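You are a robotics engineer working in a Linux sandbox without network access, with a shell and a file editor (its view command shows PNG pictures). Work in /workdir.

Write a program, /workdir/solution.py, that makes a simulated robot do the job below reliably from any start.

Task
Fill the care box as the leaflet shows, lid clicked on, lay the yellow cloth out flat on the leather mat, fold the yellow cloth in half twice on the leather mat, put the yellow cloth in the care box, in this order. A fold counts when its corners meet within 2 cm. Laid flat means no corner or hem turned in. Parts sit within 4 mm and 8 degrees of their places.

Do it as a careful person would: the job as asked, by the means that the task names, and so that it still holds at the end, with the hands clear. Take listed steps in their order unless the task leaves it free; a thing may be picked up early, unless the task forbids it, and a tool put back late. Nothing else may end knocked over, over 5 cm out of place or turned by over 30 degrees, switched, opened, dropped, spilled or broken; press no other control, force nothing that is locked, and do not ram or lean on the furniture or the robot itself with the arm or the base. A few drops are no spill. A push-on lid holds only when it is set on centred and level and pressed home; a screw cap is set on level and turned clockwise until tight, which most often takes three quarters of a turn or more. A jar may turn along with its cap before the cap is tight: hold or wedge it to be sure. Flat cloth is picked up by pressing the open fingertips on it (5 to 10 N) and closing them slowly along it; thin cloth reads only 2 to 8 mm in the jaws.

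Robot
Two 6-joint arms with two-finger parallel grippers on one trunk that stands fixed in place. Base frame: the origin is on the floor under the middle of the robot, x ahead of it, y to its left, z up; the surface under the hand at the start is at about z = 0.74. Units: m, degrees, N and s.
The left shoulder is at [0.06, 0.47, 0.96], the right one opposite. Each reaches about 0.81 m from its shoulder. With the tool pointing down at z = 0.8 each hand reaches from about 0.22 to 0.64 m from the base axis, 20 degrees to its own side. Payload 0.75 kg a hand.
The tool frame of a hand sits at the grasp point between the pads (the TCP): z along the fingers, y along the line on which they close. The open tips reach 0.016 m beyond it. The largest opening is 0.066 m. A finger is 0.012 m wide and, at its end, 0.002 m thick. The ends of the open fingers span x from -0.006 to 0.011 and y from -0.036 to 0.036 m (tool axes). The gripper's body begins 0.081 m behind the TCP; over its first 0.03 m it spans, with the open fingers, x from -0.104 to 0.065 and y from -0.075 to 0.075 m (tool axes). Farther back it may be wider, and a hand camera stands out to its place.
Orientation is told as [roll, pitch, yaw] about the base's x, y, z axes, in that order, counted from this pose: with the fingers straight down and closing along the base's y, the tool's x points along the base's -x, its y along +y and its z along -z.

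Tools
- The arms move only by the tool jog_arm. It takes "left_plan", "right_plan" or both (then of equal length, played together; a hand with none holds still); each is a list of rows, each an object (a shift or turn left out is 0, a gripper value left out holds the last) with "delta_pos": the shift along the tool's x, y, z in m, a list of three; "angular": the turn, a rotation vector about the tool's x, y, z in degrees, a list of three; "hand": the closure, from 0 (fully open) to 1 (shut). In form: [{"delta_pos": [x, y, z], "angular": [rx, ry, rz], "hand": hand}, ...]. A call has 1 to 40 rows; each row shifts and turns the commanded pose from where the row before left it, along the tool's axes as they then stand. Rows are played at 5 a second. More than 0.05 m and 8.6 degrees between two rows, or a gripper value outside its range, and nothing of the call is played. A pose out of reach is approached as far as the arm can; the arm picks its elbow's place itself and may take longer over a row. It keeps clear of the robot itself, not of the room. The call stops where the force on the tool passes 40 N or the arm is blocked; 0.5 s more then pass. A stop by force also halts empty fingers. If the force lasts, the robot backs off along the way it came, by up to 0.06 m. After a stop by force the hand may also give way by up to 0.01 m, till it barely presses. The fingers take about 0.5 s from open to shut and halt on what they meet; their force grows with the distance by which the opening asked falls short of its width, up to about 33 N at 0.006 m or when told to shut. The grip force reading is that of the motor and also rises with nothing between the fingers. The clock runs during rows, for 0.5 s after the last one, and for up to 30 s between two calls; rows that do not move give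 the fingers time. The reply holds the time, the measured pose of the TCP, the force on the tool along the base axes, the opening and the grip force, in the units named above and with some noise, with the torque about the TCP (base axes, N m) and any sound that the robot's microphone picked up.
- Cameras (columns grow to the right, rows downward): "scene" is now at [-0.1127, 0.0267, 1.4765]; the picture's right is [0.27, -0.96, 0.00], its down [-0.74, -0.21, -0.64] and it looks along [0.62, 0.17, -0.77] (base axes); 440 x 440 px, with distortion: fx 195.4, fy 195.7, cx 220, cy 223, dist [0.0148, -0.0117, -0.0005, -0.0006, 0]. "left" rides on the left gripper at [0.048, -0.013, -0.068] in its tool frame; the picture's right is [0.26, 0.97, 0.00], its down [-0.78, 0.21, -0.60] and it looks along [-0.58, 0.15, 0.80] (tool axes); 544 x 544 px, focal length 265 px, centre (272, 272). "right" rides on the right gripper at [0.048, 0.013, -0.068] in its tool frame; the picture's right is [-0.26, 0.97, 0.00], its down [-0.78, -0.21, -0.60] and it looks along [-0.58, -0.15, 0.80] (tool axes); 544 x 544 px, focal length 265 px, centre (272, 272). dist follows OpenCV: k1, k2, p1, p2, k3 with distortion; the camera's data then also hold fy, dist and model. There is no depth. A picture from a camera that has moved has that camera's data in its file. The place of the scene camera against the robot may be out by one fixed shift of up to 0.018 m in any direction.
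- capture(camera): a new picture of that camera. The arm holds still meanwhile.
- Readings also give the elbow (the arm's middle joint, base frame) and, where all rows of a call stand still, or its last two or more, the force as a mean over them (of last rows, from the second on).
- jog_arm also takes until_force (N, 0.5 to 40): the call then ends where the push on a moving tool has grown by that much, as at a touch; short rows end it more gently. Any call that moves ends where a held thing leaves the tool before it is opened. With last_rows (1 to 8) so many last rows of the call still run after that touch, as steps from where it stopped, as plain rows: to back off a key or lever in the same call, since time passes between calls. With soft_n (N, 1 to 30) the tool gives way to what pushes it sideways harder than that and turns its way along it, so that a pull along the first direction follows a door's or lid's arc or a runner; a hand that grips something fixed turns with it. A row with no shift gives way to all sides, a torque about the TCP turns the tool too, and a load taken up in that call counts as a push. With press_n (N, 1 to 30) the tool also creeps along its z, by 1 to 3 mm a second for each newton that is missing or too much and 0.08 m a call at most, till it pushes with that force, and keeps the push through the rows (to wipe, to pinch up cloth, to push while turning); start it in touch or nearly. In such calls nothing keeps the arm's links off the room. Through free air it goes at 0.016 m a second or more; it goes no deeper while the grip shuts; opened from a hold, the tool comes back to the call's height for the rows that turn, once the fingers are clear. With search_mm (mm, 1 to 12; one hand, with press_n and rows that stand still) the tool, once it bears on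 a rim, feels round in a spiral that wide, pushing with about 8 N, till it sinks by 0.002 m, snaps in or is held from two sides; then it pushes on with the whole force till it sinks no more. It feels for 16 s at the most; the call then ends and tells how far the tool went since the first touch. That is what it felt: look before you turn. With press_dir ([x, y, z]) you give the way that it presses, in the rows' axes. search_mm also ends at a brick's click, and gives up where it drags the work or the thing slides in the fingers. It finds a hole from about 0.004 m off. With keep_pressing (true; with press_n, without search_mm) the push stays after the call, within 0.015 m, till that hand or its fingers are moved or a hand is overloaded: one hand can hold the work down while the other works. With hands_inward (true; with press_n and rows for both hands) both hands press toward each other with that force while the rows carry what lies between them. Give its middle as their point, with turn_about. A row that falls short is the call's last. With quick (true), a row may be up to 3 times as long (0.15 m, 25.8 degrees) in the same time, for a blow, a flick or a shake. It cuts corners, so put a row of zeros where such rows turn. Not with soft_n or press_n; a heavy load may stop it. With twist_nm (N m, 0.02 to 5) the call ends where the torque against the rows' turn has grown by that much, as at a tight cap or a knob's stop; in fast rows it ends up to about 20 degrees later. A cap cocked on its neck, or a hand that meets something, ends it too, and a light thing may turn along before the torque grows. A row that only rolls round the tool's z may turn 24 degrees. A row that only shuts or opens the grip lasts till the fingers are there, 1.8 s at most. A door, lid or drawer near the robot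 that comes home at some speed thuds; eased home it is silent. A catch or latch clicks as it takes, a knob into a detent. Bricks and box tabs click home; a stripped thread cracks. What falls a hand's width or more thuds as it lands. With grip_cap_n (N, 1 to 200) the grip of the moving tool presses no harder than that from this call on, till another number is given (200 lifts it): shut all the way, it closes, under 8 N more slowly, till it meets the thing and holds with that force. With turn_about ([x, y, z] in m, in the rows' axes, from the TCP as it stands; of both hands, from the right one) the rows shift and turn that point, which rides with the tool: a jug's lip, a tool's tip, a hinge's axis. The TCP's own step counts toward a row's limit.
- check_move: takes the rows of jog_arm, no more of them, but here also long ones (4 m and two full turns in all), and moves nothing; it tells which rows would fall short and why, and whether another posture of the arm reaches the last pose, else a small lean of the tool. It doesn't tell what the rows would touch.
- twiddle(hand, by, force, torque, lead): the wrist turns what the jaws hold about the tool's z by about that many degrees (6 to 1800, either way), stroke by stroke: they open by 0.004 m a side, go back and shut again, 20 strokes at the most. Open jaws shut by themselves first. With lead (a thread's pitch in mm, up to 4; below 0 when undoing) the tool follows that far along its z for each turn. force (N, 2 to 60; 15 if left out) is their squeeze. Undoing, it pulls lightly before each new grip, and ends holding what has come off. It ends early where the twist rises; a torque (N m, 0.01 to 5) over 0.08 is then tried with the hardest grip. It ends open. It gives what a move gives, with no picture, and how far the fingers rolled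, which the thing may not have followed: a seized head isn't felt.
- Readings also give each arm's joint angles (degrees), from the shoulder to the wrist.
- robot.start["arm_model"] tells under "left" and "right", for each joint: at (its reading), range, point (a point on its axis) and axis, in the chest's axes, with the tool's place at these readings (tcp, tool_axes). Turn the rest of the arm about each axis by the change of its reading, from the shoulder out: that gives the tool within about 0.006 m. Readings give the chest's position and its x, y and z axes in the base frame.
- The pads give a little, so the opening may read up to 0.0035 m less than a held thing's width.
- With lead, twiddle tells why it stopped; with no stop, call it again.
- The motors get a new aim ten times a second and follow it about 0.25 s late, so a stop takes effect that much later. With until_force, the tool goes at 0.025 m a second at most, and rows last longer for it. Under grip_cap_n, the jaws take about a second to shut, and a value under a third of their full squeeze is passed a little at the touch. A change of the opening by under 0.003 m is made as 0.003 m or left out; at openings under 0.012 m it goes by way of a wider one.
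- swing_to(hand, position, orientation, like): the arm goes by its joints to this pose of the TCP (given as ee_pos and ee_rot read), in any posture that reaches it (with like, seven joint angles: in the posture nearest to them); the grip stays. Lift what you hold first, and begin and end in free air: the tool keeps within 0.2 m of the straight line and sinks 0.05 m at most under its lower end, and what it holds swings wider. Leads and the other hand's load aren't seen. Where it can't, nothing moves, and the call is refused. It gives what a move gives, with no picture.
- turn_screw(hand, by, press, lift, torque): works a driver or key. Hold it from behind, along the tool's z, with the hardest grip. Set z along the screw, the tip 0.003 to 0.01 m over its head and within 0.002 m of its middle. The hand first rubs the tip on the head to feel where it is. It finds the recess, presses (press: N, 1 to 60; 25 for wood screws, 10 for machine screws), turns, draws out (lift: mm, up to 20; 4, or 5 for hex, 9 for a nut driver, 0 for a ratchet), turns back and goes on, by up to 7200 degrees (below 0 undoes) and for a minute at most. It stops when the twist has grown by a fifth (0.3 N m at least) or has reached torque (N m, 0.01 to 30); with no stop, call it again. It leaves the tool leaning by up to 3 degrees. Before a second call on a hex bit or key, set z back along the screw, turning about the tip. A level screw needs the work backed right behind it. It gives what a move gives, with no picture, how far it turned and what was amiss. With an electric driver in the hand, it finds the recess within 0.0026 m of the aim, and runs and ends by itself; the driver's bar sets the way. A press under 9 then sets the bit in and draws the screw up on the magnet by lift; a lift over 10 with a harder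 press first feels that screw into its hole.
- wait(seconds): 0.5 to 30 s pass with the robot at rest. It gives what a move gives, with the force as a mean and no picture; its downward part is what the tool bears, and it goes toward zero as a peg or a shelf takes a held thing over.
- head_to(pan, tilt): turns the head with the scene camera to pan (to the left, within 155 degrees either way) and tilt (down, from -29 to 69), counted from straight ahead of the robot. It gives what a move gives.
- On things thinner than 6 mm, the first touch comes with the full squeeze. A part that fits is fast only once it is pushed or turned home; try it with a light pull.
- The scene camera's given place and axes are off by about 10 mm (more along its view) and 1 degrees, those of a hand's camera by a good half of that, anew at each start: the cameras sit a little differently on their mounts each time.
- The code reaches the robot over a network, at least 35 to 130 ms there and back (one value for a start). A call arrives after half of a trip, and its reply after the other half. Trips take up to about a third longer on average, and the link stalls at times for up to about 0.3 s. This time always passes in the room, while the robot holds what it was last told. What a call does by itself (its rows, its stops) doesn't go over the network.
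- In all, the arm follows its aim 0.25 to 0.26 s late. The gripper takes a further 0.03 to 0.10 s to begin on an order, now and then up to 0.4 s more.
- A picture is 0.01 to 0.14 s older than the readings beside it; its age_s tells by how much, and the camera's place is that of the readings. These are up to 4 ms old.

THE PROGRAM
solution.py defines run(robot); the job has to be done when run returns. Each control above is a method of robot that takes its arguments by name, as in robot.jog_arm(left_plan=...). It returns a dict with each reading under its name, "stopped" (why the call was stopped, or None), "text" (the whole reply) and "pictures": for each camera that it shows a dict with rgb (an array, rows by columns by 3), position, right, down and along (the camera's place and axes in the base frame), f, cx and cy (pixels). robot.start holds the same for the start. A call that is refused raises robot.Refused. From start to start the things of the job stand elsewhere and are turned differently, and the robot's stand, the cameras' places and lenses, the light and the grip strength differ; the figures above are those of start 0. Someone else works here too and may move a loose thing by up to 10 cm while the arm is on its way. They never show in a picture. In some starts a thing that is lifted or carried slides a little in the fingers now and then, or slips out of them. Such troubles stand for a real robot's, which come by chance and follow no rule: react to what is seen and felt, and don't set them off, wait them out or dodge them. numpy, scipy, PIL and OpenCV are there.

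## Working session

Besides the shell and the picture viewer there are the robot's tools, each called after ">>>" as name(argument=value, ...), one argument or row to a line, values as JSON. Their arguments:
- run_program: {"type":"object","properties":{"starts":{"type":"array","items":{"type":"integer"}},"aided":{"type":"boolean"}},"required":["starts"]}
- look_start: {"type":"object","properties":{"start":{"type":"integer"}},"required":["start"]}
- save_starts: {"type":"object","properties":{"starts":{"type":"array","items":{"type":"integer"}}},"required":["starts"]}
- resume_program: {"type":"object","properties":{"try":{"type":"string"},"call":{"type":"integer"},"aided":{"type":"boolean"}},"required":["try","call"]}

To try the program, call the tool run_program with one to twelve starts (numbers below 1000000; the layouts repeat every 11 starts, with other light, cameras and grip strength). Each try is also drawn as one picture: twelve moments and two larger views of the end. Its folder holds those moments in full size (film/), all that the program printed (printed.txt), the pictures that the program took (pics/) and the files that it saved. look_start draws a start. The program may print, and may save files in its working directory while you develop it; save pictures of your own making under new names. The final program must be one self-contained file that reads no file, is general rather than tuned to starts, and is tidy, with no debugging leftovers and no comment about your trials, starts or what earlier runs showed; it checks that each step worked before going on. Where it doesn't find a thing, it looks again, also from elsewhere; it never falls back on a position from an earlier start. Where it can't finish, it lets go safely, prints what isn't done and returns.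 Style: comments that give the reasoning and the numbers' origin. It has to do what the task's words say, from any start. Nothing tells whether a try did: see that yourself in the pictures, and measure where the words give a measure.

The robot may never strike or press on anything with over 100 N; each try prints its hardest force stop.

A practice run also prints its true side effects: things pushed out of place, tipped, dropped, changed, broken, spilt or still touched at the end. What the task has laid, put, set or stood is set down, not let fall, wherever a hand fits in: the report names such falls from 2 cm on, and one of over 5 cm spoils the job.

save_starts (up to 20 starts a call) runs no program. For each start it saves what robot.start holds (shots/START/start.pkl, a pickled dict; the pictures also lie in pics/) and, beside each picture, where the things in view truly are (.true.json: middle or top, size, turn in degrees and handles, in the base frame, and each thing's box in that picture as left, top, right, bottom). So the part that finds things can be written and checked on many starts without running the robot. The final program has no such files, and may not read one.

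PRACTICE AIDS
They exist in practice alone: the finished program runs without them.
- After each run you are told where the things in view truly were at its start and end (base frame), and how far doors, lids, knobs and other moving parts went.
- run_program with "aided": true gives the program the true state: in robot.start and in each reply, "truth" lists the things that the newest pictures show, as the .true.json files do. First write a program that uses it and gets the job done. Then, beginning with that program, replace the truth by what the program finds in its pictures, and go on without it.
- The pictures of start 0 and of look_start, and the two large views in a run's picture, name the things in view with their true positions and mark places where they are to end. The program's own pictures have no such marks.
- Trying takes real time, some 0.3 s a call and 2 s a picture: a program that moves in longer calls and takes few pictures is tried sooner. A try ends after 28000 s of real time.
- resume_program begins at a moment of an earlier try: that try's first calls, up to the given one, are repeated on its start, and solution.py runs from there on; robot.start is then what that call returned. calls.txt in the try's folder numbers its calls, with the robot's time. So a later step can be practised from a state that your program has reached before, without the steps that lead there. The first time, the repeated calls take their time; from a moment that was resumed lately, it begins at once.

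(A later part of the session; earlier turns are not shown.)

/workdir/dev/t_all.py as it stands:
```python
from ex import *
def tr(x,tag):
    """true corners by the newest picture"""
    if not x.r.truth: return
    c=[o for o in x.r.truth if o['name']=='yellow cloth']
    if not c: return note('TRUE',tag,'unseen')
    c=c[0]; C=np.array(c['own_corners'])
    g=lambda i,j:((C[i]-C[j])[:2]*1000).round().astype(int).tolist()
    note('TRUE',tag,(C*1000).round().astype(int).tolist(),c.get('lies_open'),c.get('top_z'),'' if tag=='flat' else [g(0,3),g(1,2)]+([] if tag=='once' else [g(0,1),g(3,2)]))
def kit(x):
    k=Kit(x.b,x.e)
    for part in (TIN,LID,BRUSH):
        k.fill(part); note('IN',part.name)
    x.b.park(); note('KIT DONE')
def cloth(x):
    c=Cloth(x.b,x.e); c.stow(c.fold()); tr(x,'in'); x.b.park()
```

View /workdir/dev/m.png

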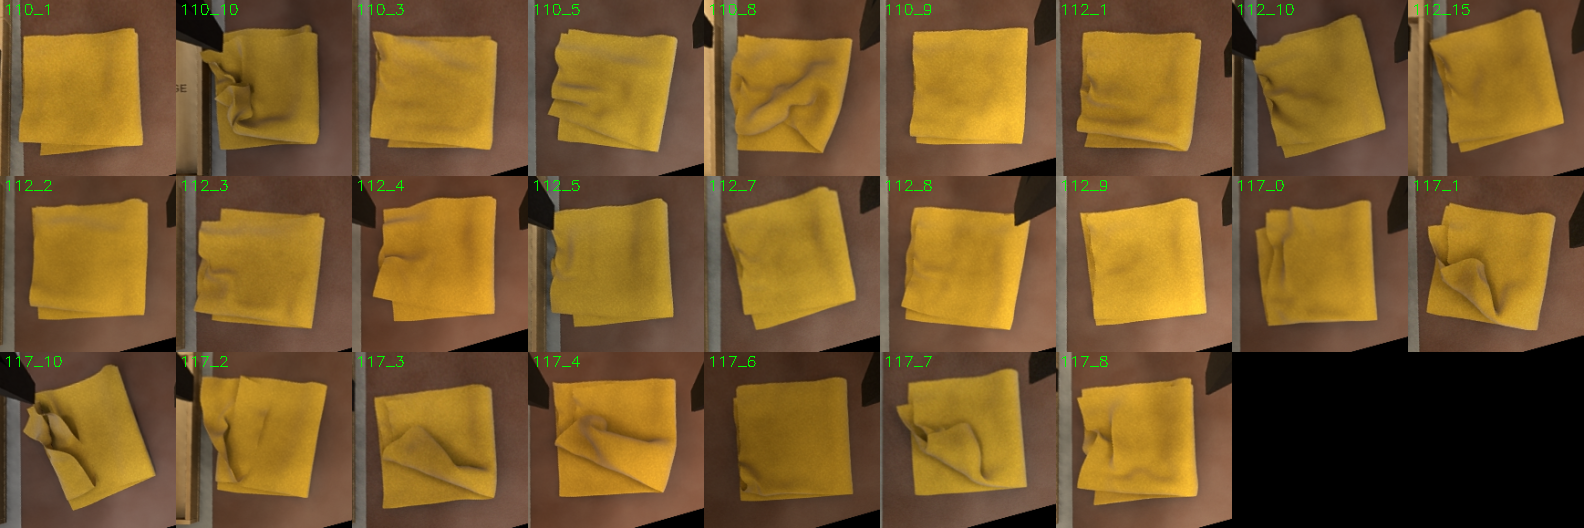

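```bash
cd /workdir; grep "flat\|taut\|again" runs/154_start11/notes.txt | cut -c1-150; grep -h "^[0-9]* \(flat\|taut\)" runs/154_start*/notes.txt | awk '{printf "%s%s%s%s ", substr($2,1,1),$3,$8,$9} END{print ""}'; awk '/def unhand/,/def slide/' dev/i_cloth_plough.py.bak; awk '/def wipe/,/def [a-v]/' dev/i_cloth_plough.py.bak | head -20; for s in 8 12; do grep -A3 "P turned" runs/154_start$s/notes.txt | grep width; done; for d in runs/11[0-9]_start*; do grep -A12 "^[0-9]* turned" $d/notes.txt 2>/dev/null | grep "width\|stowed" | sed 's/.*TRUE//; s/.*width/w/' | awk -v d=${d#runs/} '{printf "%s ", $NF} END{if(NR)printf "(%s) ", d}'; done
```

```text
91 flat 0.959 [287, 271, 293, 285] [416, 387] [104, 121, 97, 103] [427, 182] -1 TRUE 0.97 z749 [284, 286, 292, 293, 399, 418]
112 taut 0.942 [259, 293, 287, 286] [399, 397] [107, 101, 99, 102] [434, 177] 0 TRUE 0.96 z749 [402, 413]
173 flat 0.966 [290, 274, 294, 286] [408, 401] [104, 94, 98, 98] [428, 179] 0 TRUE 0.97 z748 [288, 288, 293, 294, 411, 412]
195 taut 0.938 [289, 262, 287, 284] [398, 396] [102, 97, 99, 97] [435, 176] 0 TRUE 0.95 z749 [401, 415]
    raise Trouble("the cloth does not lie flat")
lib.Trouble: the cloth does not lie flat
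f0.968[414,404] t0.976[410,414] t0.948[405,406] f0.967[416,397] t0.965[405,411] t0.959[404,407] f0.971[414,397] t0.966[405,407] t0.952[402,402] f0.959[416,387] t0.942[399,397] f0.966[408,401] t0.938[398,396] f0.962[412,396] t0.978[411,408] f0.966[419,396] t0.960[407,407] f0.968[418,397] t0.967[407,409] f0.968[417,398] t0.966[405,409] f0.951[415,394] t0.945[398,408] t0.935[398,401] f0.971[415,398] t0.984[414,406] t0.967[411,400] f0.961[416,398] t0.970[410,412] f0.970[414,396] t0.977[410,406] 
    def unhand(self, hand, outward):
        """Lets go of a hem that stands up between leaning fingers.

        The lower finger backs away level, so that the hem slides down its face and is not dragged.
        """
        body = self.body
        pos, axes = body.aim[hand]
        apart = axes[:, 1] * np.sign(axes[:, 1] @ outward)
        body.set_opening([hand], 0.012)         # opening reads as a slip, and would end the next call
        widths = np.linspace(0.012, 0.06, 6)
        rows = body.rows(hand, [(pos + w / 2 * (apart - 2 * apart[2] * UP), axes) for w in widths])
        for row, width in zip(rows, widths):
            row["hand"] = 1 - width / MAX_OPEN
        if body.play({hand: rows + [{}]}):
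            body.set_opening([hand], widths[-1], 2)
        body.shift(hand, 0.05 * UP, step=0.015)
        body.set_opening([hand], MAX_OPEN, grip_cap_n=200)

    def wipe(self, edge, outward):
        """Brushes a hem that still stands over and down; the fingers stay clear of the flat layers."""
        body, axes = self.body, attitude(bearing(-outward))
        edge = at_height(edge, self.z + 0.007)
        self.come_down("left", at_tips(edge - 0.065 * outward, axes), 0.045, within=0.002)
        body.move("left", at_tips(edge - 0.005 * outward, axes), at_tips(edge + 0.01 * outward + 0.02 * UP, axes), step=0.01)
        body.shift("left", 0.03 * UP)
        body.set_opening(["left"], MAX_OPEN)

    def slide(self, start, end, yaw, turn=0.0):
    def wipe(self, edge, outward):
        """Brushes a hem that still stands over and down; the fingers stay clear of the flat layers."""
        body, axes = self.body, attitude(bearing(-outward))
        edge = at_height(edge, self.z + 0.007)
        self.come_down("left", at_tips(edge - 0.065 * outward, axes), 0.045, within=0.002)
        body.move("left", at_tips(edge - 0.005 * outward, axes), at_tips(edge + 0.01 * outward + 0.02 * UP, axes), step=0.01)
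        body.shift("left", 0.03 * UP)
        body.set_opening(["left"], MAX_OPEN)

    def slide(self, start, end, yaw, turn=0.0):
253    width 0.0064
289    width 0.004
```

```bash
cd /workdir; wc -l src/*.py; cat src/i_cloth.py
```

```text
   105 src/a_geometry.py
   304 src/b_motion.py
   257 src/c_vision.py
    85 src/d_things.py
   197 src/d_tparts.py
   107 src/e_survey.py
   151 src/f_eyes.py
   100 src/g_cloth_vision.py
   385 src/h_kit.py
   496 src/i_cloth.py
    26 src/z_run.py
  2213 total
# ----------------------------------------------------------------------------
# Handling the cloth
# ----------------------------------------------------------------------------
PRESS_REACH = 0.575      # a hand that presses needs some bend left in its arm
GATHER = 0.044           # the least opening that raises a pleat: narrower, the cloth stays flat
INSIDE = 0.011           # from a hem to the fingers' middle
SLACK = 0.004
SQUEEZE = 15             # well over the friction of the pressed fingertips


class Cloth:
    """Lays the cloth out, folds it twice and puts it into the box."""

    def __init__(self, body, eyes):
        self.body, self.eyes = body, eyes
        self.z = eyes.mat[2] + 0.001
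        # The cloth's place: on the mat's near right part, where both hands reach its sides.
        self.middle = at_height(eyes.mat, self.z) - [0.025, np.clip(eyes.mat[1] - 0.185, 0, 0.035), 0]

    # -- single moves ------------------------------------------------------------
    def carried(self, hand, point, yaw):
        """The most upright pose with the fingertips at a point."""
        return at_tips(point, self.body.arms[hand].leaning(np.asarray(point), yaw))

    def touching(self, hand, point, yaw, least=0.0, level=True):
        """The pose with the fingertips' lowest edge on a point."""
        axes = self.body.arms[hand].leaning(point, yaw, level, least, PRESS_REACH)
        pos, axes = at_tips(point, axes)
        return pos + 0.0045 * np.clip(axes[2, 0] / 0.15, -1, 1) * axes[:, 0], axes

    def come_down(self, hand, pose, opening, within=0.001):
        body = self.body
        if body.travel(hand, *raised(pose, 0.03), opening=opening) or body.move(hand, raised(pose, 0.012), step=0.02):
            raise Miss("the hand's way was blocked")
        body.settle(hand, within=within, tries=3)
        if body.move(hand, raised(pose, 0.001), step=0.01):
            raise Miss("the fingers met something hard")

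    def holds(self, hand):
        return 0.0007 < self.body.width(hand) < 0.025

    def seat(self, hand, pose, opening, within, force=7):
        """Presses the open fingertips on the cloth; again, if the joints give way along their closing line."""
        body, aim = self.body, pose
        for _ in range(3):
            self.come_down(hand, aim, opening)
            body.press(hand, force, [{}] * 5)
            miss = at_height(body.pose(hand)[0] - pose[0], 0)
            if abs(miss @ pose[1][:, 1]) < within:
                break
            aim = aim[0] - miss, aim[1]
        note("   pinch", hand, (1000 * (body.pose(hand)[0] - pose[0])).round(1), round(attitude_parts(pose[1])[1]), _)

    def pinch(self, hand, pose, opening=GATHER, shift=np.zeros(3), squeeze=SQUEEZE, within=0.0013, force=7):
        """Presses the open fingertips on the cloth and closes them slowly, while the hand shifts."""
        body = self.body
        self.seat(hand, pose, opening, within, force)
        pos, axes = body.aim[hand]
        rows = body.rows(hand, [(pos + t * shift, axes) for t in np.linspace(0, 1, 8)[1:]])
        for row, width in zip(rows, np.linspace(opening, 0, 8)[1:]):
            row["hand"] = 1 - width / MAX_OPEN
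        # A pleat that settles reads as a slip, and ends the call before the fingers are shut.
        if body.press(hand, force, rows + [{}], grip_cap_n=squeeze) or body.width(hand) > 0.006:
            body.press(hand, force, [{"hand": 1.0}, {}, {}], grip_cap_n=200)
        note("   width", body.width(hand))
        return self.holds(hand)

    def plough(self, edge, inward, thick, opening=0.05):
        """Grips all layers at an edge; a pinch from above takes only the top one.

        One finger stands still on the cloth and pins its layers.  The other, lower by
        the cloth's thickness, comes along the mat and ploughs the edge up against it.
        """
        yaw = wrap(bearing(inward) + 90, 180)
        pos, axes = self.touching("left", at_height(edge, self.z + thick / 2) + (opening / 2 - 0.005) * inward, yaw)
        turned = rot(thick / opening * np.cross(inward, UP)) @ axes
        return self.pinch("left", (pos + TIP * (axes - turned)[:, 2], turned), opening, 0.6 * opening * inward, 200)

    def rub(self, hand, force, *way, step=0.006):
        """Presses on where the hand stands, and goes on pressing through some poses."""
        body, poses = self.body, []
        body.press(hand, force + 3, [{}] * 4)   # the joints' friction may pass for a lighter touch
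        for pose in way:
            poses += body.line(hand, poses[-1] if poses else body.aim[hand], pose, step, turn=6)
        body.press(hand, force, body.rows(hand, poses))

    def carry(self, *way, step=0.02):
        """Moves the hands that hold the cloth through {hand: pose} way points."""
        body, hands = self.body, list(way[0])
        for _ in range(2):                      # a row may fall short at a joint's limit; the rest of the way is tried again
            if len(hands) == 2:
                body.move_both(*way, step=step)
            else:
                body.move(hands[0], *(goal[hands[0]] for goal in way), step=step)
            if not all(self.holds(hand) for hand in hands):
                raise Miss("the cloth slipped")
            if not (body.state["stopped"] or body.short):
                return
            way = way[np.argmin([norm(goal[hands[0]][0] - body.aim[hands[0]][0]) for goal in way]):]
        raise Miss("the hand's way was blocked")

    def let_go(self, hands, opening, back, rise=0.05):
        """Opens the fingers slowly, draws them out along their length, and rises upright."""
        body, plans = self.body, {}
        body.set_opening(hands, opening, 3)
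        for hand in hands:
            start = pos, axes = body.aim[hand]
            out = pos - back * axes[:, 2], axes
            above = self.carried(hand, out[0] + axes @ PAD + rise * UP, attitude_parts(axes)[0])
            plans[hand] = body.rows(hand, body.line(hand, start, out, 0.01) + body.line(hand, out, above, 0.02))
        body.play(plans)
        body.set_opening(hands, MAX_OPEN, grip_cap_n=200)

    def slide(self, start, end, yaw, turn=0.0):
        """Shifts and turns the folded cloth under the open fingertips: its layers cling to each other."""
        self.come_down("left", at_tips(start + 0.002 * UP, attitude(yaw)), MAX_OPEN, within=0.002)
        self.rub("left", 4, *(at_tips(start + t * (end - start) + 0.003 * UP, attitude(yaw + t * turn)) for t in (0.5, 1)))
        self.body.shift("left", 0.04 * UP, step=0.015)

    # -- looking -----------------------------------------------------------------
    def rough_look(self, *free_hands):
        self.body.park(*free_hands)
        return Sheet([self.eyes.shoot("scene")], Area((0.22, -0.45), (0.72, 0.68), 0.003), self.z + 0.005)

    def look(self, target, distance, height=0.0):
        """The outline from two sides, so that the fingers hide none of it."""
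        self.body.park("right")
        views = [self.eyes.look("left", target - [0.1 * distance, 0, 0], 1.14 * distance, -105, tilt=12),
                 self.eyes.look("left", target, distance, 0, tilt=-4)]
        return Sheet([view for view in views if view], Area.around(target, 0.6 * distance, 0.001), self.z + height)

    def close_look(self, hand, place):
        """The corner at a place, seen from above by the hand that is to pinch it; failing that, any tip there."""
        found = []
        for turn in (0, -45, 45):
            view = self.eyes.look(hand, place, 0.22, self.body.arms[hand].outward(place) + turn)
            found += seen_corners(view, Area.around(place, 0.12, 0.0007), self.z) if view else []
            found = sorted((corner for corner in found if norm(corner.tip - place) < (0.075 if corner.square else 0.03)),
                           key=lambda corner: (not corner.square, norm(corner.tip - place)))
            if found and found[0].square:
                break
        if not found:
            raise Miss("a corner of the cloth was lost from sight")
        return found[0]

    def corners(self, hand, target):
        """The square corners that lie low, anticlockwise.  A raised fold may look like one, so heights are triangulated."""
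        seen, tips = [], []
        for turn in (-75, 0, 75):
            view = self.eyes.look(hand, target, 0.32, self.body.arms[hand].outward(target) + turn)
            seen += [(corner, view) for corner in (seen_corners(view, Area.around(target, 0.27, 0.001), self.z) if view else [])]
        for first, _ in seen:
            same = [(corner, view) for corner, view in seen if norm(corner.tip - first.tip) < 0.02]
            if len({id(view) for corner, view in same if corner.square}) > 1:
                tip = meeting_point([(view.pos, corner.tip) for corner, view in same])
                if tip[2] < self.z + 0.009 and all(norm(tip - other) > 0.03 for other in tips):
                    tips.append(at_height(tip, self.z))
        note("   tips", [(1000 * tip[:2]).round().tolist() for tip in tips])
        return sorted(tips, key=lambda tip: bearing(tip - target))

    # -- laying out --------------------------------------------------------------
    def take(self, hand, place):
        """Pinches a corner by the hem that is to be the cloth's side.  Returns the hand's yaw against that hem."""
        body, arm = self.body, self.body.arms[hand]
        for deeper, force in ((0.0, 8), (0.0, 10), (0.006, 14)):
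            corner = self.close_look(hand, place)
            hems, place = corner.hems[::-1] if hand == "left" else corner.hems, corner.tip
            note("   take", hand, (1000 * corner.tip[:2]).round().tolist(), corner.square, [round(bearing(h)) for h in hems])
            for along, across in (hems, hems[::-1]):            # by the other hem only if the arm has to
                point = place + (GATHER / 2 + 0.007 + deeper) * along + (INSIDE + 0.003 + deeper) * across
                yaw = bearing(along) + 90 * arm.sign            # this way round, the camera ends on the outside
                pose = self.touching(hand, point, yaw + 180 * (abs(wrap(yaw - arm.outward(point))) > 140))
                yaw, tilt, _ = attitude_parts(pose[1])
                if tilt < 45 and arm.reaches(*pose):
                    if self.pinch(hand, pose, within=0.004, force=force):
                        return wrap(yaw - bearing(hems[0]))
                    body.shift(hand, 0.03 * UP, step=0.015)
                    body.set_opening([hand], MAX_OPEN, grip_cap_n=200)
                    break
        raise Miss("a corner of the cloth was not gripped")

    def bring(self, hand, *way):
        """Carries the cloth through (point, yaw) way points."""
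        self.carry(*({hand: self.carried(hand, point, yaw)} for point, yaw in way))

    def extreme(self, way, free_hand):
        """The point of the cloth that lies farthest in some direction."""
        outline = self.rough_look(free_hand).outline
        return outline[(outline @ heading(way)).argmax()]

    def take_pair(self, left, right):
        """Takes two neighbouring corners as they lie."""
        body = self.body
        body.park("right")
        yaws = {"left": self.take("left", left)}
        apart = at_height(left - right, 0)
        if norm(apart) < 0.25:                  # the slack of the hem lets it go out of the other hand's way
            tips, axes = body.fingertips("left"), body.aim["left"][1]
            self.carry({"left": at_tips(tips + 0.03 * UP, axes)},
                       {"left": at_tips(tips + 0.05 * UP + [0, 0.25 - norm(apart), 0], axes)})
        return {"right": self.take("right", right), **yaws}

    def find_pair(self, tip):
        """Gets hold of two neighbouring corners, however the cloth lies.

        Hung from any point, its lowest point is a corner.  Hung from a corner and trailed
        onto the mat, it lies like a kite, whose side corners are that corner's neighbours.
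        """
        body, end = self.body, self.middle + [-0.01, 0.11, 0]
        if norm((tip - body.arms["left"].shoulder)[:2]) > 0.7:
            body.park("left")
            self.take("right", tip)
            self.bring("right", (body.fingertips("right") + 0.04 * UP, attitude_parts(body.aim["right"][1])[0]),
                       (end + [0.02, -0.26, 0.03], 0))
            self.let_go(["right"], 0.03, 0.0)
            tip = self.extreme(90, "right")
        for _ in range(4):
            body.park("right")
            yaw = self.take("left", tip)
            self.bring("left", (body.fingertips("left") + 0.2 * UP, attitude_parts(body.aim["left"][1])[0]),
                       *((end + [0, -behind, height], yaw - 45) for behind, height in ((0.32, 0.44), (0.39, 0.39), (0.02, 0.03), (0, 0.025))))
            tip = self.extreme(-90, "right")
            note("   line", round(norm(tip - end), 3))
            probe("kite")
            if norm(tip - end) > 0.33:          # the diagonal is 0.42, of which the pinch takes 0.04
                sides = [corner for corner in self.corners("right", end - [0.03, 0.23, 0])
                         if 0.16 < norm(corner - end) < 0.3 and cross(corner - end, tip - end) > 0]
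                if sides:
                    return {"left": yaw, "right": self.take("right", sides[0])}
            self.let_go(["left"], 0.03, 0.0)
        raise Miss("no pair of the cloth's corners was found")

    def spread(self, yaws):
        """Lifts the cloth by two neighbouring corners and lays it on the mat, towards the robot."""
        body = self.body
        note("   yaws", yaws)
        apart = CLOTH_SIDE - 2 * (INSIDE + 0.002) - SLACK
        edge = self.middle - [CLOTH_SIDE / 2, 0, 0]

        def both(ahead, height, aside=0.0, narrower=0.0):
            return {hand: self.carried(hand, edge + [ahead, aside + side * (apart - narrower) / 2, height], yaws[hand])
                    for hand, side in zip(HANDS, (1, -1))}

        aside = min(np.mean([body.fingertips(hand)[1] for hand in HANDS]) - edge[1], 0)
        self.carry({hand: raised(body.aim[hand], 0.05) for hand in HANDS},
                   both(0.065, 0.26, 0.8 * aside, 0.03), both(0.105, 0.36, 0.45 * aside, 0.01), both(0.245, 0.31), step=0.025)
        self.carry(both(0.29, 0.275), both(0.17, 0.19), both(0.05, 0.1), both(-0.018, 0.055), both(-0.04, 0.02))
        body.set_opening(HANDS, 0.03, 2)
        body.move_both(both(-0.046, 0.03), both(-0.04, 0.08), step=0.015)
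        body.set_opening(HANDS, MAX_OPEN, grip_cap_n=200)

    def draw_back(self):
        """Draws the cloth to its place by the middle of its far hem."""
        for inside, opening in ((0.012, 0.0), (0.028, MAX_OPEN), (0.028, MAX_OPEN)):
            sheet = self.look(self.middle - [0.02, 0, 0], 0.42)
            start = sheet.edge((sheet.corners[1] + sheet.corners[2]) / 2, sheet.ahead) - inside * sheet.ahead
            end = self.middle + [CLOTH_SIDE / 2 - inside, 0, 0]
            if norm(start - end) < 0.022 or sheet.share < 0.65:
                break
            self.come_down("left", self.touching("left", start, 0, level=opening > 0), opening, within=0.002)
            self.rub("left", 4, raised(self.touching("left", end, 0, level=opening > 0), 0.001))
            self.body.shift("left", 0.03 * UP, step=0.015)
            self.body.set_opening(["left"], MAX_OPEN)
        return sheet

    def stretch(self, sheet, pull=0.007):
        """Pulls the cloth taut from its near left to its far right corner."""
        body, ends = self.body, {}
        now, wanted = unit(sheet.corners[3] - sheet.corners[1]), heading(135)
        for hand, corner, side, inside in (("left", 3, 1, 0.045), ("right", 1, -1, 0.095)):
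            start = sheet.corners[corner] - side * inside * now
            end = self.middle + side * (CLOTH_SIDE / np.sqrt(2) - inside + pull) * wanted
            ends[hand], away = end - start, at_height(start - body.arms[hand].shoulder, 0)
            start = start - max(norm(away) - 0.725, 0) * unit(away)      # farther off, the hand leans by over 45 degrees
            self.come_down(hand, self.touching(hand, start, bearing(away)), 0.03, within=0.002)
        for hand in HANDS:
            body.press(hand, 7, [{}] * 4)
        body.move_both({hand: (body.aim[hand][0] + ends[hand], body.aim[hand][1]) for hand in HANDS}, step=0.004)
        body.move_both({hand: raised(body.aim[hand], 0.04) for hand in HANDS}, step=0.015)
        body.set_opening(HANDS, MAX_OPEN)
        return self.look(self.middle, 0.42)

    def is_flat(self, sheet):
        return sheet.is_rectangle(0.288, 0.288, 0.02) and sheet.angles.max() < 124 and sheet.share > 0.9

    def lay_out(self, heaped, rounds=10):
        """Works on the cloth, from whatever state, till it lies flat at its place."""
        direct, tried = 0, []
        for _ in range(rounds):
            try:
                sheet = self.rough_look()
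                tips = self.corners("right" if sheet.centre[1] < self.middle[1] - 0.16 else "left", sheet.centre)
                note("rough", sheet.centre, round(sheet.share, 2))
                # A folded cloth's outline has corners that are none of its own; a heap's or a spread one's has not.
                pairs = [(left, right) for left, right in zip(tips, tips[1:] + tips[:1])
                         if (0.15 if heaped else 0.26) < norm(right - left) < 0.32 and -120 < bearing(right - left) < -10]
                if pairs and direct < 2 and (heaped or sheet.share > 0.85):
                    direct += 1
                    yaws = self.take_pair(*min(pairs, key=lambda pair: pair[0][0] + pair[1][0]))
                else:
                    fresh = [tip for tip in tips + list(sheet.corners) if all(norm(tip - other) > 0.02 for other in tried)]
                    tried.append(max(fresh[:len(tips)] or fresh or sheet.corners, key=lambda tip: tip[0] + tip[1]))
                    direct = 0
                    yaws = self.find_pair(tried[-1])
                heaped, tried = False, []
                self.spread(yaws)
                sheet = self.draw_back()
                tell("flat", sheet)
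                if sheet.share > 0.85:
                    sheet = self.stretch(sheet)
                    tell("taut", sheet)
                    if self.is_flat(sheet):
                        return sheet
            except Miss as miss:
                self.recover(miss)
        raise Trouble("the cloth does not lie flat")

    def recover(self, miss):
        """Lowers what the hands still hold of the cloth, and lets go."""
        print(f"{miss}; trying again")
        body, plans = self.body, {}
        for hand in HANDS:
            if self.holds(hand):
                low = self.carried(hand, at_height(body.fingertips(hand), self.z + 0.03), attitude_parts(body.aim[hand][1])[0])
                plans[hand] = body.rows(hand, body.line(hand, body.aim[hand], low, 0.02))
        if plans:
            body.play(plans)
        body.back_off(*HANDS)

    # -- folding -----------------------------------------------------------------
    def side_grips(self, sheet):
        """The middles of the left and right sides, and the way from the right one to the left one."""
        corners = sheet.corners
        middles = {"right": (corners[0] + corners[1]) / 2, "left": (corners[2] + corners[3]) / 2}
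        left = unit(middles["left"] - middles["right"])
        return sheet.edge(middles["left"], left), sheet.edge(middles["right"], -left), left

    def ridge(self, held):
        """Returns the poses in which the hands carry the cloth's middle line, by shift, height and lean.

        `held` are the poses in which they pinched its ends.
        """
        near = np.cross(UP, unit(at_height(held["left"][0] - held["right"][0], 0)))

        def both(nearer, height, lean):
            poses = {}
            for hand, (pos, axes) in held.items():
                arm, tips = self.body.arms[hand], pos + TIP * axes[:, 2] + nearer * near + height * UP
                axes = rot(np.radians(lean) * np.cross(UP, near)) @ axes
                for _ in range(20):             # leant back towards the shoulder as far as the reach asks
                    if arm.stretch(tips - TIP * axes[:, 2], axes) > arm.REACH:
                        axes = rot(np.radians(1) * np.cross(heading(arm.outward(tips)), UP)) @ axes
                poses[hand] = tips - TIP * axes[:, 2], axes
            return poses
        return both

    def drape(self, both, back, lean):
        """Lifts the cloth by its middle line, and lays the two hanging halves down together.

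        The halves hang 0.13 m low.  The hands first drag their mere ends towards the robot, which
        turns both the same way, and then come down on a curve that keeps them taut.
        """
        body = self.body
        self.carry(both(0, 0.16, 5), step=0.015)
        probe("up")
        self.carry(both(-back, 0.155, lean), step=0.015)
        body.settle(*HANDS, within=0.004, tries=2)
        self.carry(*(both(nearer - back, height, lean) for nearer, height in (
            (0, 0.128), (0.045, 0.118), (0.11, 0.098), (0.16, 0.06), (0.195, 0.012), (0.215, 0.002))), step=0.012)
        note("   q", [np.round(body.state[h + "_joint angles"][4:]).astype(int).tolist() for h in HANDS], [round(1000 * body.fingertips(h)[2]) for h in HANDS])
        body.set_opening(HANDS, 0.02, 3)
        body.move_both({hand: (pos - 0.03 * axes[:, 2], axes) for hand, (pos, axes) in body.aim.items()},
                       {hand: (pos + [0, -0.07 * body.arms[hand].sign, 0.07], axes) for hand, (pos, axes) in body.aim.items()}, step=0.012)
        body.set_opening(HANDS, MAX_OPEN, grip_cap_n=200)

    def pinch_edge(self, hand, edge, inward, lean):
        """Pinches the cloth at a point of its edge, along that edge.  Returns the hand's pose."""
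        body = self.body
        for inside, force in ((INSIDE, 7), (INSIDE + 0.003, 11), (INSIDE + 0.006, 15)):
            if self.pinch(hand, self.touching(hand, edge + inside * inward, bearing(inward), lean), force=force):
                return body.pose(hand)
            body.shift(hand, 0.035 * UP, step=0.015)
            body.set_opening([hand], MAX_OPEN, grip_cap_n=200)
        raise Miss("the cloth's edge was not gripped")

    def kink(self, sheet, offsets):
        body = self.body
        near = sheet.edge((sheet.corners[0] + sheet.corners[3]) / 2, -sheet.ahead)
        for offset in offsets:
            self.pinch_edge("left", near + offset * sheet.left, sheet.ahead, 0)
            body.set_opening(["left"], 0.008, 1, grip_cap_n=200)
            body.press("left", 5, [{"hand": 1 - width / MAX_OPEN} for width in np.linspace(0.008, 0.042, 6)[1:]] + [{}])
            body.shift("left", 0.035 * UP, step=0.012)
            snap("k")
        body.set_opening(["left"], MAX_OPEN)
        sheet = self.look(self.middle, 0.42)
        tell("taut", sheet)
        return sheet

    def fold_once(self, sheet):
        left_side, right_side, left = self.side_grips(sheet)
        held = {"left": self.pinch_edge("left", left_side, -left, 0),
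                "right": self.pinch_edge("right", right_side - 0.002 * np.cross(left, UP) - 0.001 * left, left, 24)}
        self.drape(self.ridge(held), 0.1, 15)
        sheet = self.look(self.middle, 0.34, 0.001)
        tell("once", sheet)
        probe("once")
        if not sheet.is_rectangle(0.48 * CLOTH_SIDE, CLOTH_SIDE, 0.022):
            raise Miss("the first fold is uneven")
        return sheet

    def turn_to(self, sheet, place, turn, yaw):
        """Turns the folded cloth by some quarter turns, and squares it up at a place."""
        turn += yaw - sheet.yaw
        for _ in range(4):
            self.slide(sheet.centre, at_height(place, sheet.centre[2]), -turn / 2, 1.05 * turn + 4 * np.sign(turn))     # the cloth lags a little
            sheet = self.look(place, 0.36, sheet.centre[2] - self.z)
            tell("spun", sheet)
            turn = yaw - sheet.yaw
            if abs(turn) < 6 and norm((sheet.centre - place)[:2]) < 0.015:
                break
        return sheet

    def pinch_hems(self, pose, opening, stop):
        body = self.body
        self.seat("left", pose, opening, 0.0013, 7)
        snap("p")
        body.press("left", 7, [{"hand": 1 - width / MAX_OPEN} for width in np.linspace(opening, stop, 7)[1:]] + [{}], grip_cap_n=200)
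        snap("g")
        pressed = body.pose("left")[0][2]
        for step in [0.005] + [0.002] * 8:
            body.shift("left", step * UP, step=0.01)
            if body.pose("left")[0][2] > pressed + 0.0005:
                break
        if body.set_opening(["left"], 0.0, 3, grip_cap_n=SQUEEZE) or body.width("left") > 0.006:
            body.play({"left": [{"hand": 1.0}, {}, {}]}, grip_cap_n=200)
        snap("s")
        note("HEM", "rise", round(1000 * (body.pose("left")[0][2] - pressed), 1), "w", body.width("left"))
        return body.pose("left")

    def fold_twice(self, sheet, lift, opening, stop):
        body, place, held = self.body, self.middle - [0, 0.06, 0], {}
        sheet = self.turn_to(sheet, place, 90, -3)
        probe("spun")
        hems, crease, left = self.side_grips(sheet)
        if lift:
            body.move("left", (at_height(hems + 0.06 * left, 0.95), attitude(bearing(-left))))
            held["right"] = self.pinch_edge("right", crease, left, 38)
            self.carry({"right": (body.aim["right"][0] + lift * UP + lift ** 2 / 0.35 * left, body.aim["right"][1])}, step=0.012)
        held["left"] = self.pinch_hems(self.touching("left", hems - 0.013 * left, bearing(-left), 27), opening, stop)
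        if not lift:
            held["right"] = self.pinch_edge("right", crease, left, 38)
        both = self.ridge(held)
        self.carry(both(0, 0.07, 1), step=0.012)
        snap("6cm")
        self.drape(both, 0.1, 10)
        sheet = self.look(place - [0.03, 0, 0], 0.28, 0.004)
        tell("twice", sheet)
        probe("end")
        if not sheet.is_rectangle(0.49 * CLOTH_SIDE, 0.49 * CLOTH_SIDE, 0.018):
            raise Miss("the second fold is uneven")
        return sheet

    def fold(self):
        for attempt in range(6):
            try:
                return self.fold_twice(self.fold_once(self.lay_out(heaped=attempt == 0)))
            except Miss as miss:
                self.recover(miss)
        raise Trouble("the cloth is not folded")

    # -- into the box ------------------------------------------------------------
    def stow(self, sheet):
        """Drags the cloth into the tray by its first fold: held at any other edge, its layers shift."""
        tray = placed(self.eyes.find_box(), [*TRAY, BOX_FLOOR - BOX_HEIGHT])
        place = np.array([tray[0], self.middle[1] + 0.03, sheet.centre[2]])
        sheet = self.turn_to(sheet, place, -180, 0)
        probe("turned")
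        edge = sheet.edge(sheet.centre, sheet.left)
        if not self.plough(edge, -sheet.left, 0.006, 0.035):
            raise Miss("the folded cloth was not gripped")
        probe("shut")
        way = [[tray[0], edge[1] + 0.02, self.z + 0.042], tray + [0, -0.09, 0.04], tray + [0, -0.02, 0.035], tray + [0, 0.045, 0.017]]
        for point in way:
            self.carry({"left": at_tips(point, attitude(0))}, step=0.015)
            probe("in")
        self.let_go(["left"], 0.03, 0.0)
        for _ in range(3):
            sheet = self.look(tray, 0.28, tray[2] - self.z + 0.005)
            tell("stowed", sheet)
            gap = at_height(tray - sheet.centre, 0)
            if norm(gap) < 0.012:
                break
            start = sheet.centre + 0.03 * unit(gap)
            self.slide(start, start + gap, -90)
        probe("stowed")
```

```bash
cd /workdir; cat dev/t_x2.py; cat src/z_run.py; grep -n "^def \|^    def \|^class " dev/i_cloth_plough.py.bak
```

```text
from t_all import *
VAR=[((0.021,-0.021),0,0.044,0.02),((0.021,),0.03,0.044,0.02),((),0.065,0.044,0.02),((),0.04,0.058,0.028)]
def go(x):
    Cloth.find_pair=None
    c=Cloth(x.b,x.e); i=[0,1,2,3,5,6,8,9,10,11,12,16].index(START); v=VAR[i%4]
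    Kit(x.b,x.e).place_box()
    s=c.lay_out(True,2); note('VAR',i%4)
    if v[0]: s=c.kink(s,v[0])
    Sheet.is_rectangle=lambda *a:True
    s=c.fold_twice(c.fold_once(s),*v[1:])
    C=np.array(T(x.r.truth,'yellow cloth')['own_corners'])
    if np.linalg.norm(C[:,None]-C,axis=2).max()<0.025: c.stow(s)
# ----------------------------------------------------------------------------
# The job
# ----------------------------------------------------------------------------
def run(robot):
    body = Body(robot)
    eyes = Eyes(body)
    steps_left = ["tin", "lid", "brush", "folding the cloth", "the cloth into the box"]
    cloth = None
    try:
        eyes.survey()
        kit = Kit(body, eyes)
        for part in (TIN, LID, BRUSH):
            kit.fill(part)
            steps_left.pop(0)
        cloth = Cloth(body, eyes)
        sheet = cloth.fold()
        steps_left.pop(0)
        cloth.stow(sheet)
        print("The job is done.")
    except (Trouble, Miss, robot.Refused) as trouble:
        print(f"Stopped: {trouble}.  Not done: {', '.join(steps_left)}.")
        if cloth:
            cloth.recover(trouble)
        else:
            body.back_off(*HANDS)
    body.park()
12:class Cloth:
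15:    def __init__(self, body, eyes):
22:    def carried(self, hand, point, yaw):
26:    def touching(self, hand, point, yaw, least=0.0, level=True):
32:    def come_down(self, hand, pose, opening, within=0.001):
40:    def holds(self, hand):
43:    def pinch(self, hand, pose, opening=GATHER, shift=np.zeros(3), squeeze=SQUEEZE, force=7):
59:    def plough(self, edge, inward, thick, opening=0.05):
70:    def rub(self, hand, force, *way, step=0.006):
78:    def carry(self, *way, step=0.02):
88:    def let_go(self, hands, opening, back, rise=0.05):
100:    def unhand(self, hand, outward):
118:    def wipe(self, edge, outward):
127:    def slide(self, start, end, yaw, turn=0.0):
134:    def rough_look(self, *free_hands):
138:    def look(self, target, distance, height=0.0):
145:    def close_look(self, hand, place):
159:    def corners(self, target):
175:    def take(self, hand, place):
195:    def bring(self, hand, *way):
199:    def extreme(self, way, free_hand):
204:    def take_pair(self, left, right):
216:    def find_pair(self, tip):
253:    def spread(self, yaws):
272:    def draw_back(self):
285:    def is_flat(self, sheet):
288:    def lay_out(self, heaped, rounds=10):
317:    def recover(self, miss):
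330:    def side_grips(self, sheet):
337:    def drape(self, left, back=0.11, end=0.08, first=38, last=45):
356:    def fold_once(self, sheet):
369:    def fold_twice(self, sheet):
402:    def fold(self):
411:    def stow(self, sheet):
```

```bash
cd /workdir; sed -n 40,132p dev/i_cloth_plough.py.bak; sed -n 328,440p dev/i_cloth_plough.py.bak
```

```text
    def holds(self, hand):
        return 0.0007 < self.body.width(hand) < 0.025

    def pinch(self, hand, pose, opening=GATHER, shift=np.zeros(3), squeeze=SQUEEZE, force=7):
        """Presses the open fingertips on the cloth and closes them slowly, while the hand shifts."""
        body = self.body
        self.come_down(hand, pose, opening)
        body.press(hand, force, [{}] * 5)
        note("   pinch", hand, (1000 * (body.pose(hand)[0] - pose[0])).round(1), round(attitude_parts(pose[1])[1]))
        pos, axes = body.aim[hand]
        rows = body.rows(hand, [(pos + t * shift, axes) for t in np.linspace(0, 1, 8)[1:]])
        for row, width in zip(rows, np.linspace(opening, 0, 8)[1:]):
            row["hand"] = 1 - width / MAX_OPEN
        # A pleat that settles reads as a slip, and ends the call before the fingers are shut.
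        if body.press(hand, force, rows + [{}], grip_cap_n=squeeze) or body.width(hand) > 0.006:
            body.press(hand, 7, [{"hand": 1.0}, {}, {}], grip_cap_n=200)
        note("   width", body.width(hand))
        return self.holds(hand)

    def plough(self, edge, inward, thick, opening=0.05):
        """Grips all layers at an edge; a pinch from above takes only the top one.

        One finger stands still on the cloth and pins its layers.  The other, lower by
        the cloth's thickness, comes along the mat and ploughs the edge up against it.
        """
        yaw = wrap(bearing(inward) + 90, 180)
        pos, axes = self.touching("left", at_height(edge, self.z + thick / 2) + (opening / 2 - 0.005) * inward, yaw)
        turned = rot(thick / opening * np.cross(inward, UP)) @ axes
        return self.pinch("left", (pos + TIP * (axes - turned)[:, 2], turned), opening, 0.6 * opening * inward, 200)

    def rub(self, hand, force, *way, step=0.006):
        """Presses on where the hand stands, and goes on pressing through some poses."""
        body, poses = self.body, []
        body.press(hand, force + 3, [{}] * 4)   # the joints' friction may pass for a lighter touch
        for pose in way:
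            poses += body.line(hand, poses[-1] if poses else body.aim[hand], pose, step, turn=6)
        body.press(hand, force, body.rows(hand, poses))

    def carry(self, *way, step=0.02):
        """Moves the hands that hold the cloth through {hand: pose} way points."""
        body, hands = self.body, list(way[0])
        if len(hands) == 2:
            stopped = body.move_both(*way, step=step)
        else:
            stopped = body.move(hands[0], *(goal[hands[0]] for goal in way), step=step)
        if stopped or not all(self.holds(hand) for hand in hands):
            raise Miss("the cloth slipped")

    def let_go(self, hands, opening, back, rise=0.05):
        """Opens the fingers slowly, draws them out along their length, and rises upright."""
        body, plans = self.body, {}
        body.set_opening(hands, opening, 3)
        for hand in hands:
            start = pos, axes = body.aim[hand]
            out = pos - back * axes[:, 2], axes
            above = self.carried(hand, out[0] + axes @ PAD + rise * UP, attitude_parts(axes)[0])
            plans[hand] = body.rows(hand, body.line(hand, start, out, 0.01) + body.line(hand, out, above, 0.02))
        body.play(plans)
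        body.set_opening(hands, MAX_OPEN, grip_cap_n=200)

    def unhand(self, hand, outward):
        """Lets go of a hem that stands up between leaning fingers.

        The lower finger backs away level, so that the hem slides down its face and is not dragged.
        """
        body = self.body
        pos, axes = body.aim[hand]
        apart = axes[:, 1] * np.sign(axes[:, 1] @ outward)
        body.set_opening([hand], 0.012)         # opening reads as a slip, and would end the next call
        widths = np.linspace(0.012, 0.06, 6)
        rows = body.rows(hand, [(pos + w / 2 * (apart - 2 * apart[2] * UP), axes) for w in widths])
        for row, width in zip(rows, widths):
            row["hand"] = 1 - width / MAX_OPEN
        if body.play({hand: rows + [{}]}):
            body.set_opening([hand], widths[-1], 2)
        body.shift(hand, 0.05 * UP, step=0.015)
        body.set_opening([hand], MAX_OPEN, grip_cap_n=200)

    def wipe(self, edge, outward):
        """Brushes a hem that still stands over and down; the fingers stay clear of the flat layers."""
        body, axes = self.body, attitude(bearing(-outward))
        edge = at_height(edge, self.z + 0.007)
        self.come_down("left", at_tips(edge - 0.065 * outward, axes), 0.045, within=0.002)
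        body.move("left", at_tips(edge - 0.005 * outward, axes), at_tips(edge + 0.01 * outward + 0.02 * UP, axes), step=0.01)
        body.shift("left", 0.03 * UP)
        body.set_opening(["left"], MAX_OPEN)

    def slide(self, start, end, yaw, turn=0.0):
        """Shifts and turns the folded cloth under the open fingertips: its layers cling to each other."""
        self.come_down("left", at_tips(start + 0.002 * UP, attitude(yaw)), MAX_OPEN, within=0.002)
        self.rub("left", 3, *(at_tips(start + t * (end - start) + 0.003 * UP, attitude(yaw + t * turn)) for t in (0.5, 1)))
        self.body.shift("left", 0.04 * UP, step=0.015)


    # -- folding -----------------------------------------------------------------
    def side_grips(self, sheet):
        """The middles of the left and right sides, and the way from the right one to the left one."""
        corners = sheet.corners
        middles = {"right": (corners[0] + corners[1]) / 2, "left": (corners[2] + corners[3]) / 2}
        left = unit(middles["left"] - middles["right"])
        return sheet.edge(middles["left"], left), sheet.edge(middles["right"], -left), left

    def drape(self, left, back=0.11, end=0.08, first=38, last=45):
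        """Lifts the cloth by its middle line, and lays the two hanging halves down together.

        The hands come down on a shallow slope towards the robot, so the halves trail
        behind them and are drawn equally taut.
        """
        body, near = self.body, np.cross(UP, left)
        held = {hand: (body.fingertips(hand), body.pose(hand)[1]) for hand in HANDS}

        def both(nearer, height, lean):
            turn = rot(np.radians(lean) * np.cross(UP, near))
            return {hand: (tips + nearer * near + height * UP - TIP * turn @ axes[:, 2], turn @ axes)
                    for hand, (tips, axes) in held.items()}

        self.carry(both(0, 0.165, 8), step=0.015)
        self.carry(both(-back, 0.16, first), *(both((back + end) * t - back, 0.15 - 0.134 * t, first + (last - first) * t)
                                              for t in np.linspace(0, 1, 6)), step=0.012)
        self.let_go(HANDS, 0.02, 0.025)

    def fold_once(self, sheet):
        left_side, right_side, left = self.side_grips(sheet)
        ahead = np.cross(left, UP)
        if not (self.pinch("left", self.touching("left", left_side - INSIDE * left - TWIST * ahead, bearing(-left)))
                and self.pinch("right", self.touching("right", right_side + INSIDE * left + TWIST * ahead, bearing(left), 24))):
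            raise Miss("the cloth's sides were not gripped")
        self.drape(left)
        sheet = self.look(self.middle, 0.34, 0.001)
        tell("once", sheet)
        if not sheet.is_rectangle(0.48 * CLOTH_SIDE, CLOTH_SIDE, 0.022):
            raise Miss("the first fold is uneven")
        return sheet

    def fold_twice(self, sheet):
        """Takes both layers at the right end and lays them on the left end.

        A pinch from above takes the upper layer only.  So one finger stands still on
        the cloth, and the other, a little lower, ploughs both hems up from the mat.
        That leaves a pucker, which does no harm if it is far from the four corners.
        """
        body, left, ahead = self.body, sheet.left, sheet.ahead
        if not self.plough(sheet.edge(sheet.corners[1] - 0.07 * ahead, -left), left, 0.0035):
            raise Miss("the cloth's end was not gripped")
        probe("shut")
        start, axes = body.fingertips("left"), body.pose("left")[1]
        goal = sheet.edge(sheet.corners[2] - 0.062 * ahead, left) - 0.04 * left + 0.016 * UP

        def on_arc(t, lean):
            tips = start + (goal - start) * (1 - np.cos(np.pi * t)) / 2 + 0.09 * np.sin(np.pi * t) * UP
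            turned = rot(-np.radians(lean) * ahead) @ axes
            return {"left": (tips - TIP * turned[:, 2], turned)}

        # The lean in mid-air tips the loose corners over to the proper side.
        self.carry(*(on_arc(t, np.interp(t, [0, 0.45, 0.6], [0, 45, 0])) for t in np.linspace(0.05, 1, 20)), step=0.015)
        body.settle("left", within=0.002, tries=2)
        probe("landed")
        self.carry(on_arc(1, 49))
        self.unhand("left", left)
        probe("free")
        self.wipe(sheet.corners[2] - 0.035 * ahead, left)
        sheet = self.look(sheet.centre + 0.07 * left, 0.28, 0.004)
        tell("twice", sheet)
        if not sheet.is_rectangle(0.49 * CLOTH_SIDE, 0.49 * CLOTH_SIDE, 0.018):
            raise Miss("the second fold is uneven")
        return sheet

    def fold(self):
        for attempt in range(6):
            try:
                return self.fold_twice(self.fold_once(self.lay_out(heaped=attempt == 0)))
            except Miss as miss:
                self.recover(miss)
        raise Trouble("the cloth is not folded")

    # -- into the box ------------------------------------------------------------
    def stow(self, sheet):
        """Drags the cloth into the tray by its first fold: held at any other edge, its layers shift."""
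        tray = placed(self.eyes.find_box(), [*TRAY, BOX_FLOOR - BOX_HEIGHT])
        place = np.array([tray[0], self.middle[1] + 0.03, sheet.centre[2]])
        self.slide(sheet.centre, place, sheet.yaw, -95 - sheet.yaw)
        sheet = self.look(place, 0.28, 0.004)
        tell("turned", sheet)
        edge = sheet.edge(sheet.centre, sheet.left)
        if not self.plough(edge, -sheet.left, 0.006, 0.035):
            raise Miss("the folded cloth was not gripped")
        probe("shut")
        way = [[tray[0], edge[1] + 0.02, self.z + 0.042], tray + [0, -0.09, 0.04], tray + [0, -0.02, 0.035], tray + [0, 0.045, 0.017]]
        for point in way:
            self.carry({"left": at_tips(point, attitude(0))}, step=0.015)
            probe("in")
        self.let_go(["left"], 0.03, 0.0)
        for _ in range(3):
            sheet = self.look(tray, 0.28, tray[2] - self.z + 0.005)
            tell("stowed", sheet)
            gap = at_height(tray - sheet.centre, 0)
            if norm(gap) < 0.012:
                break
            start = sheet.centre + 0.03 * unit(gap)
            self.slide(start, start + gap, -90)
```

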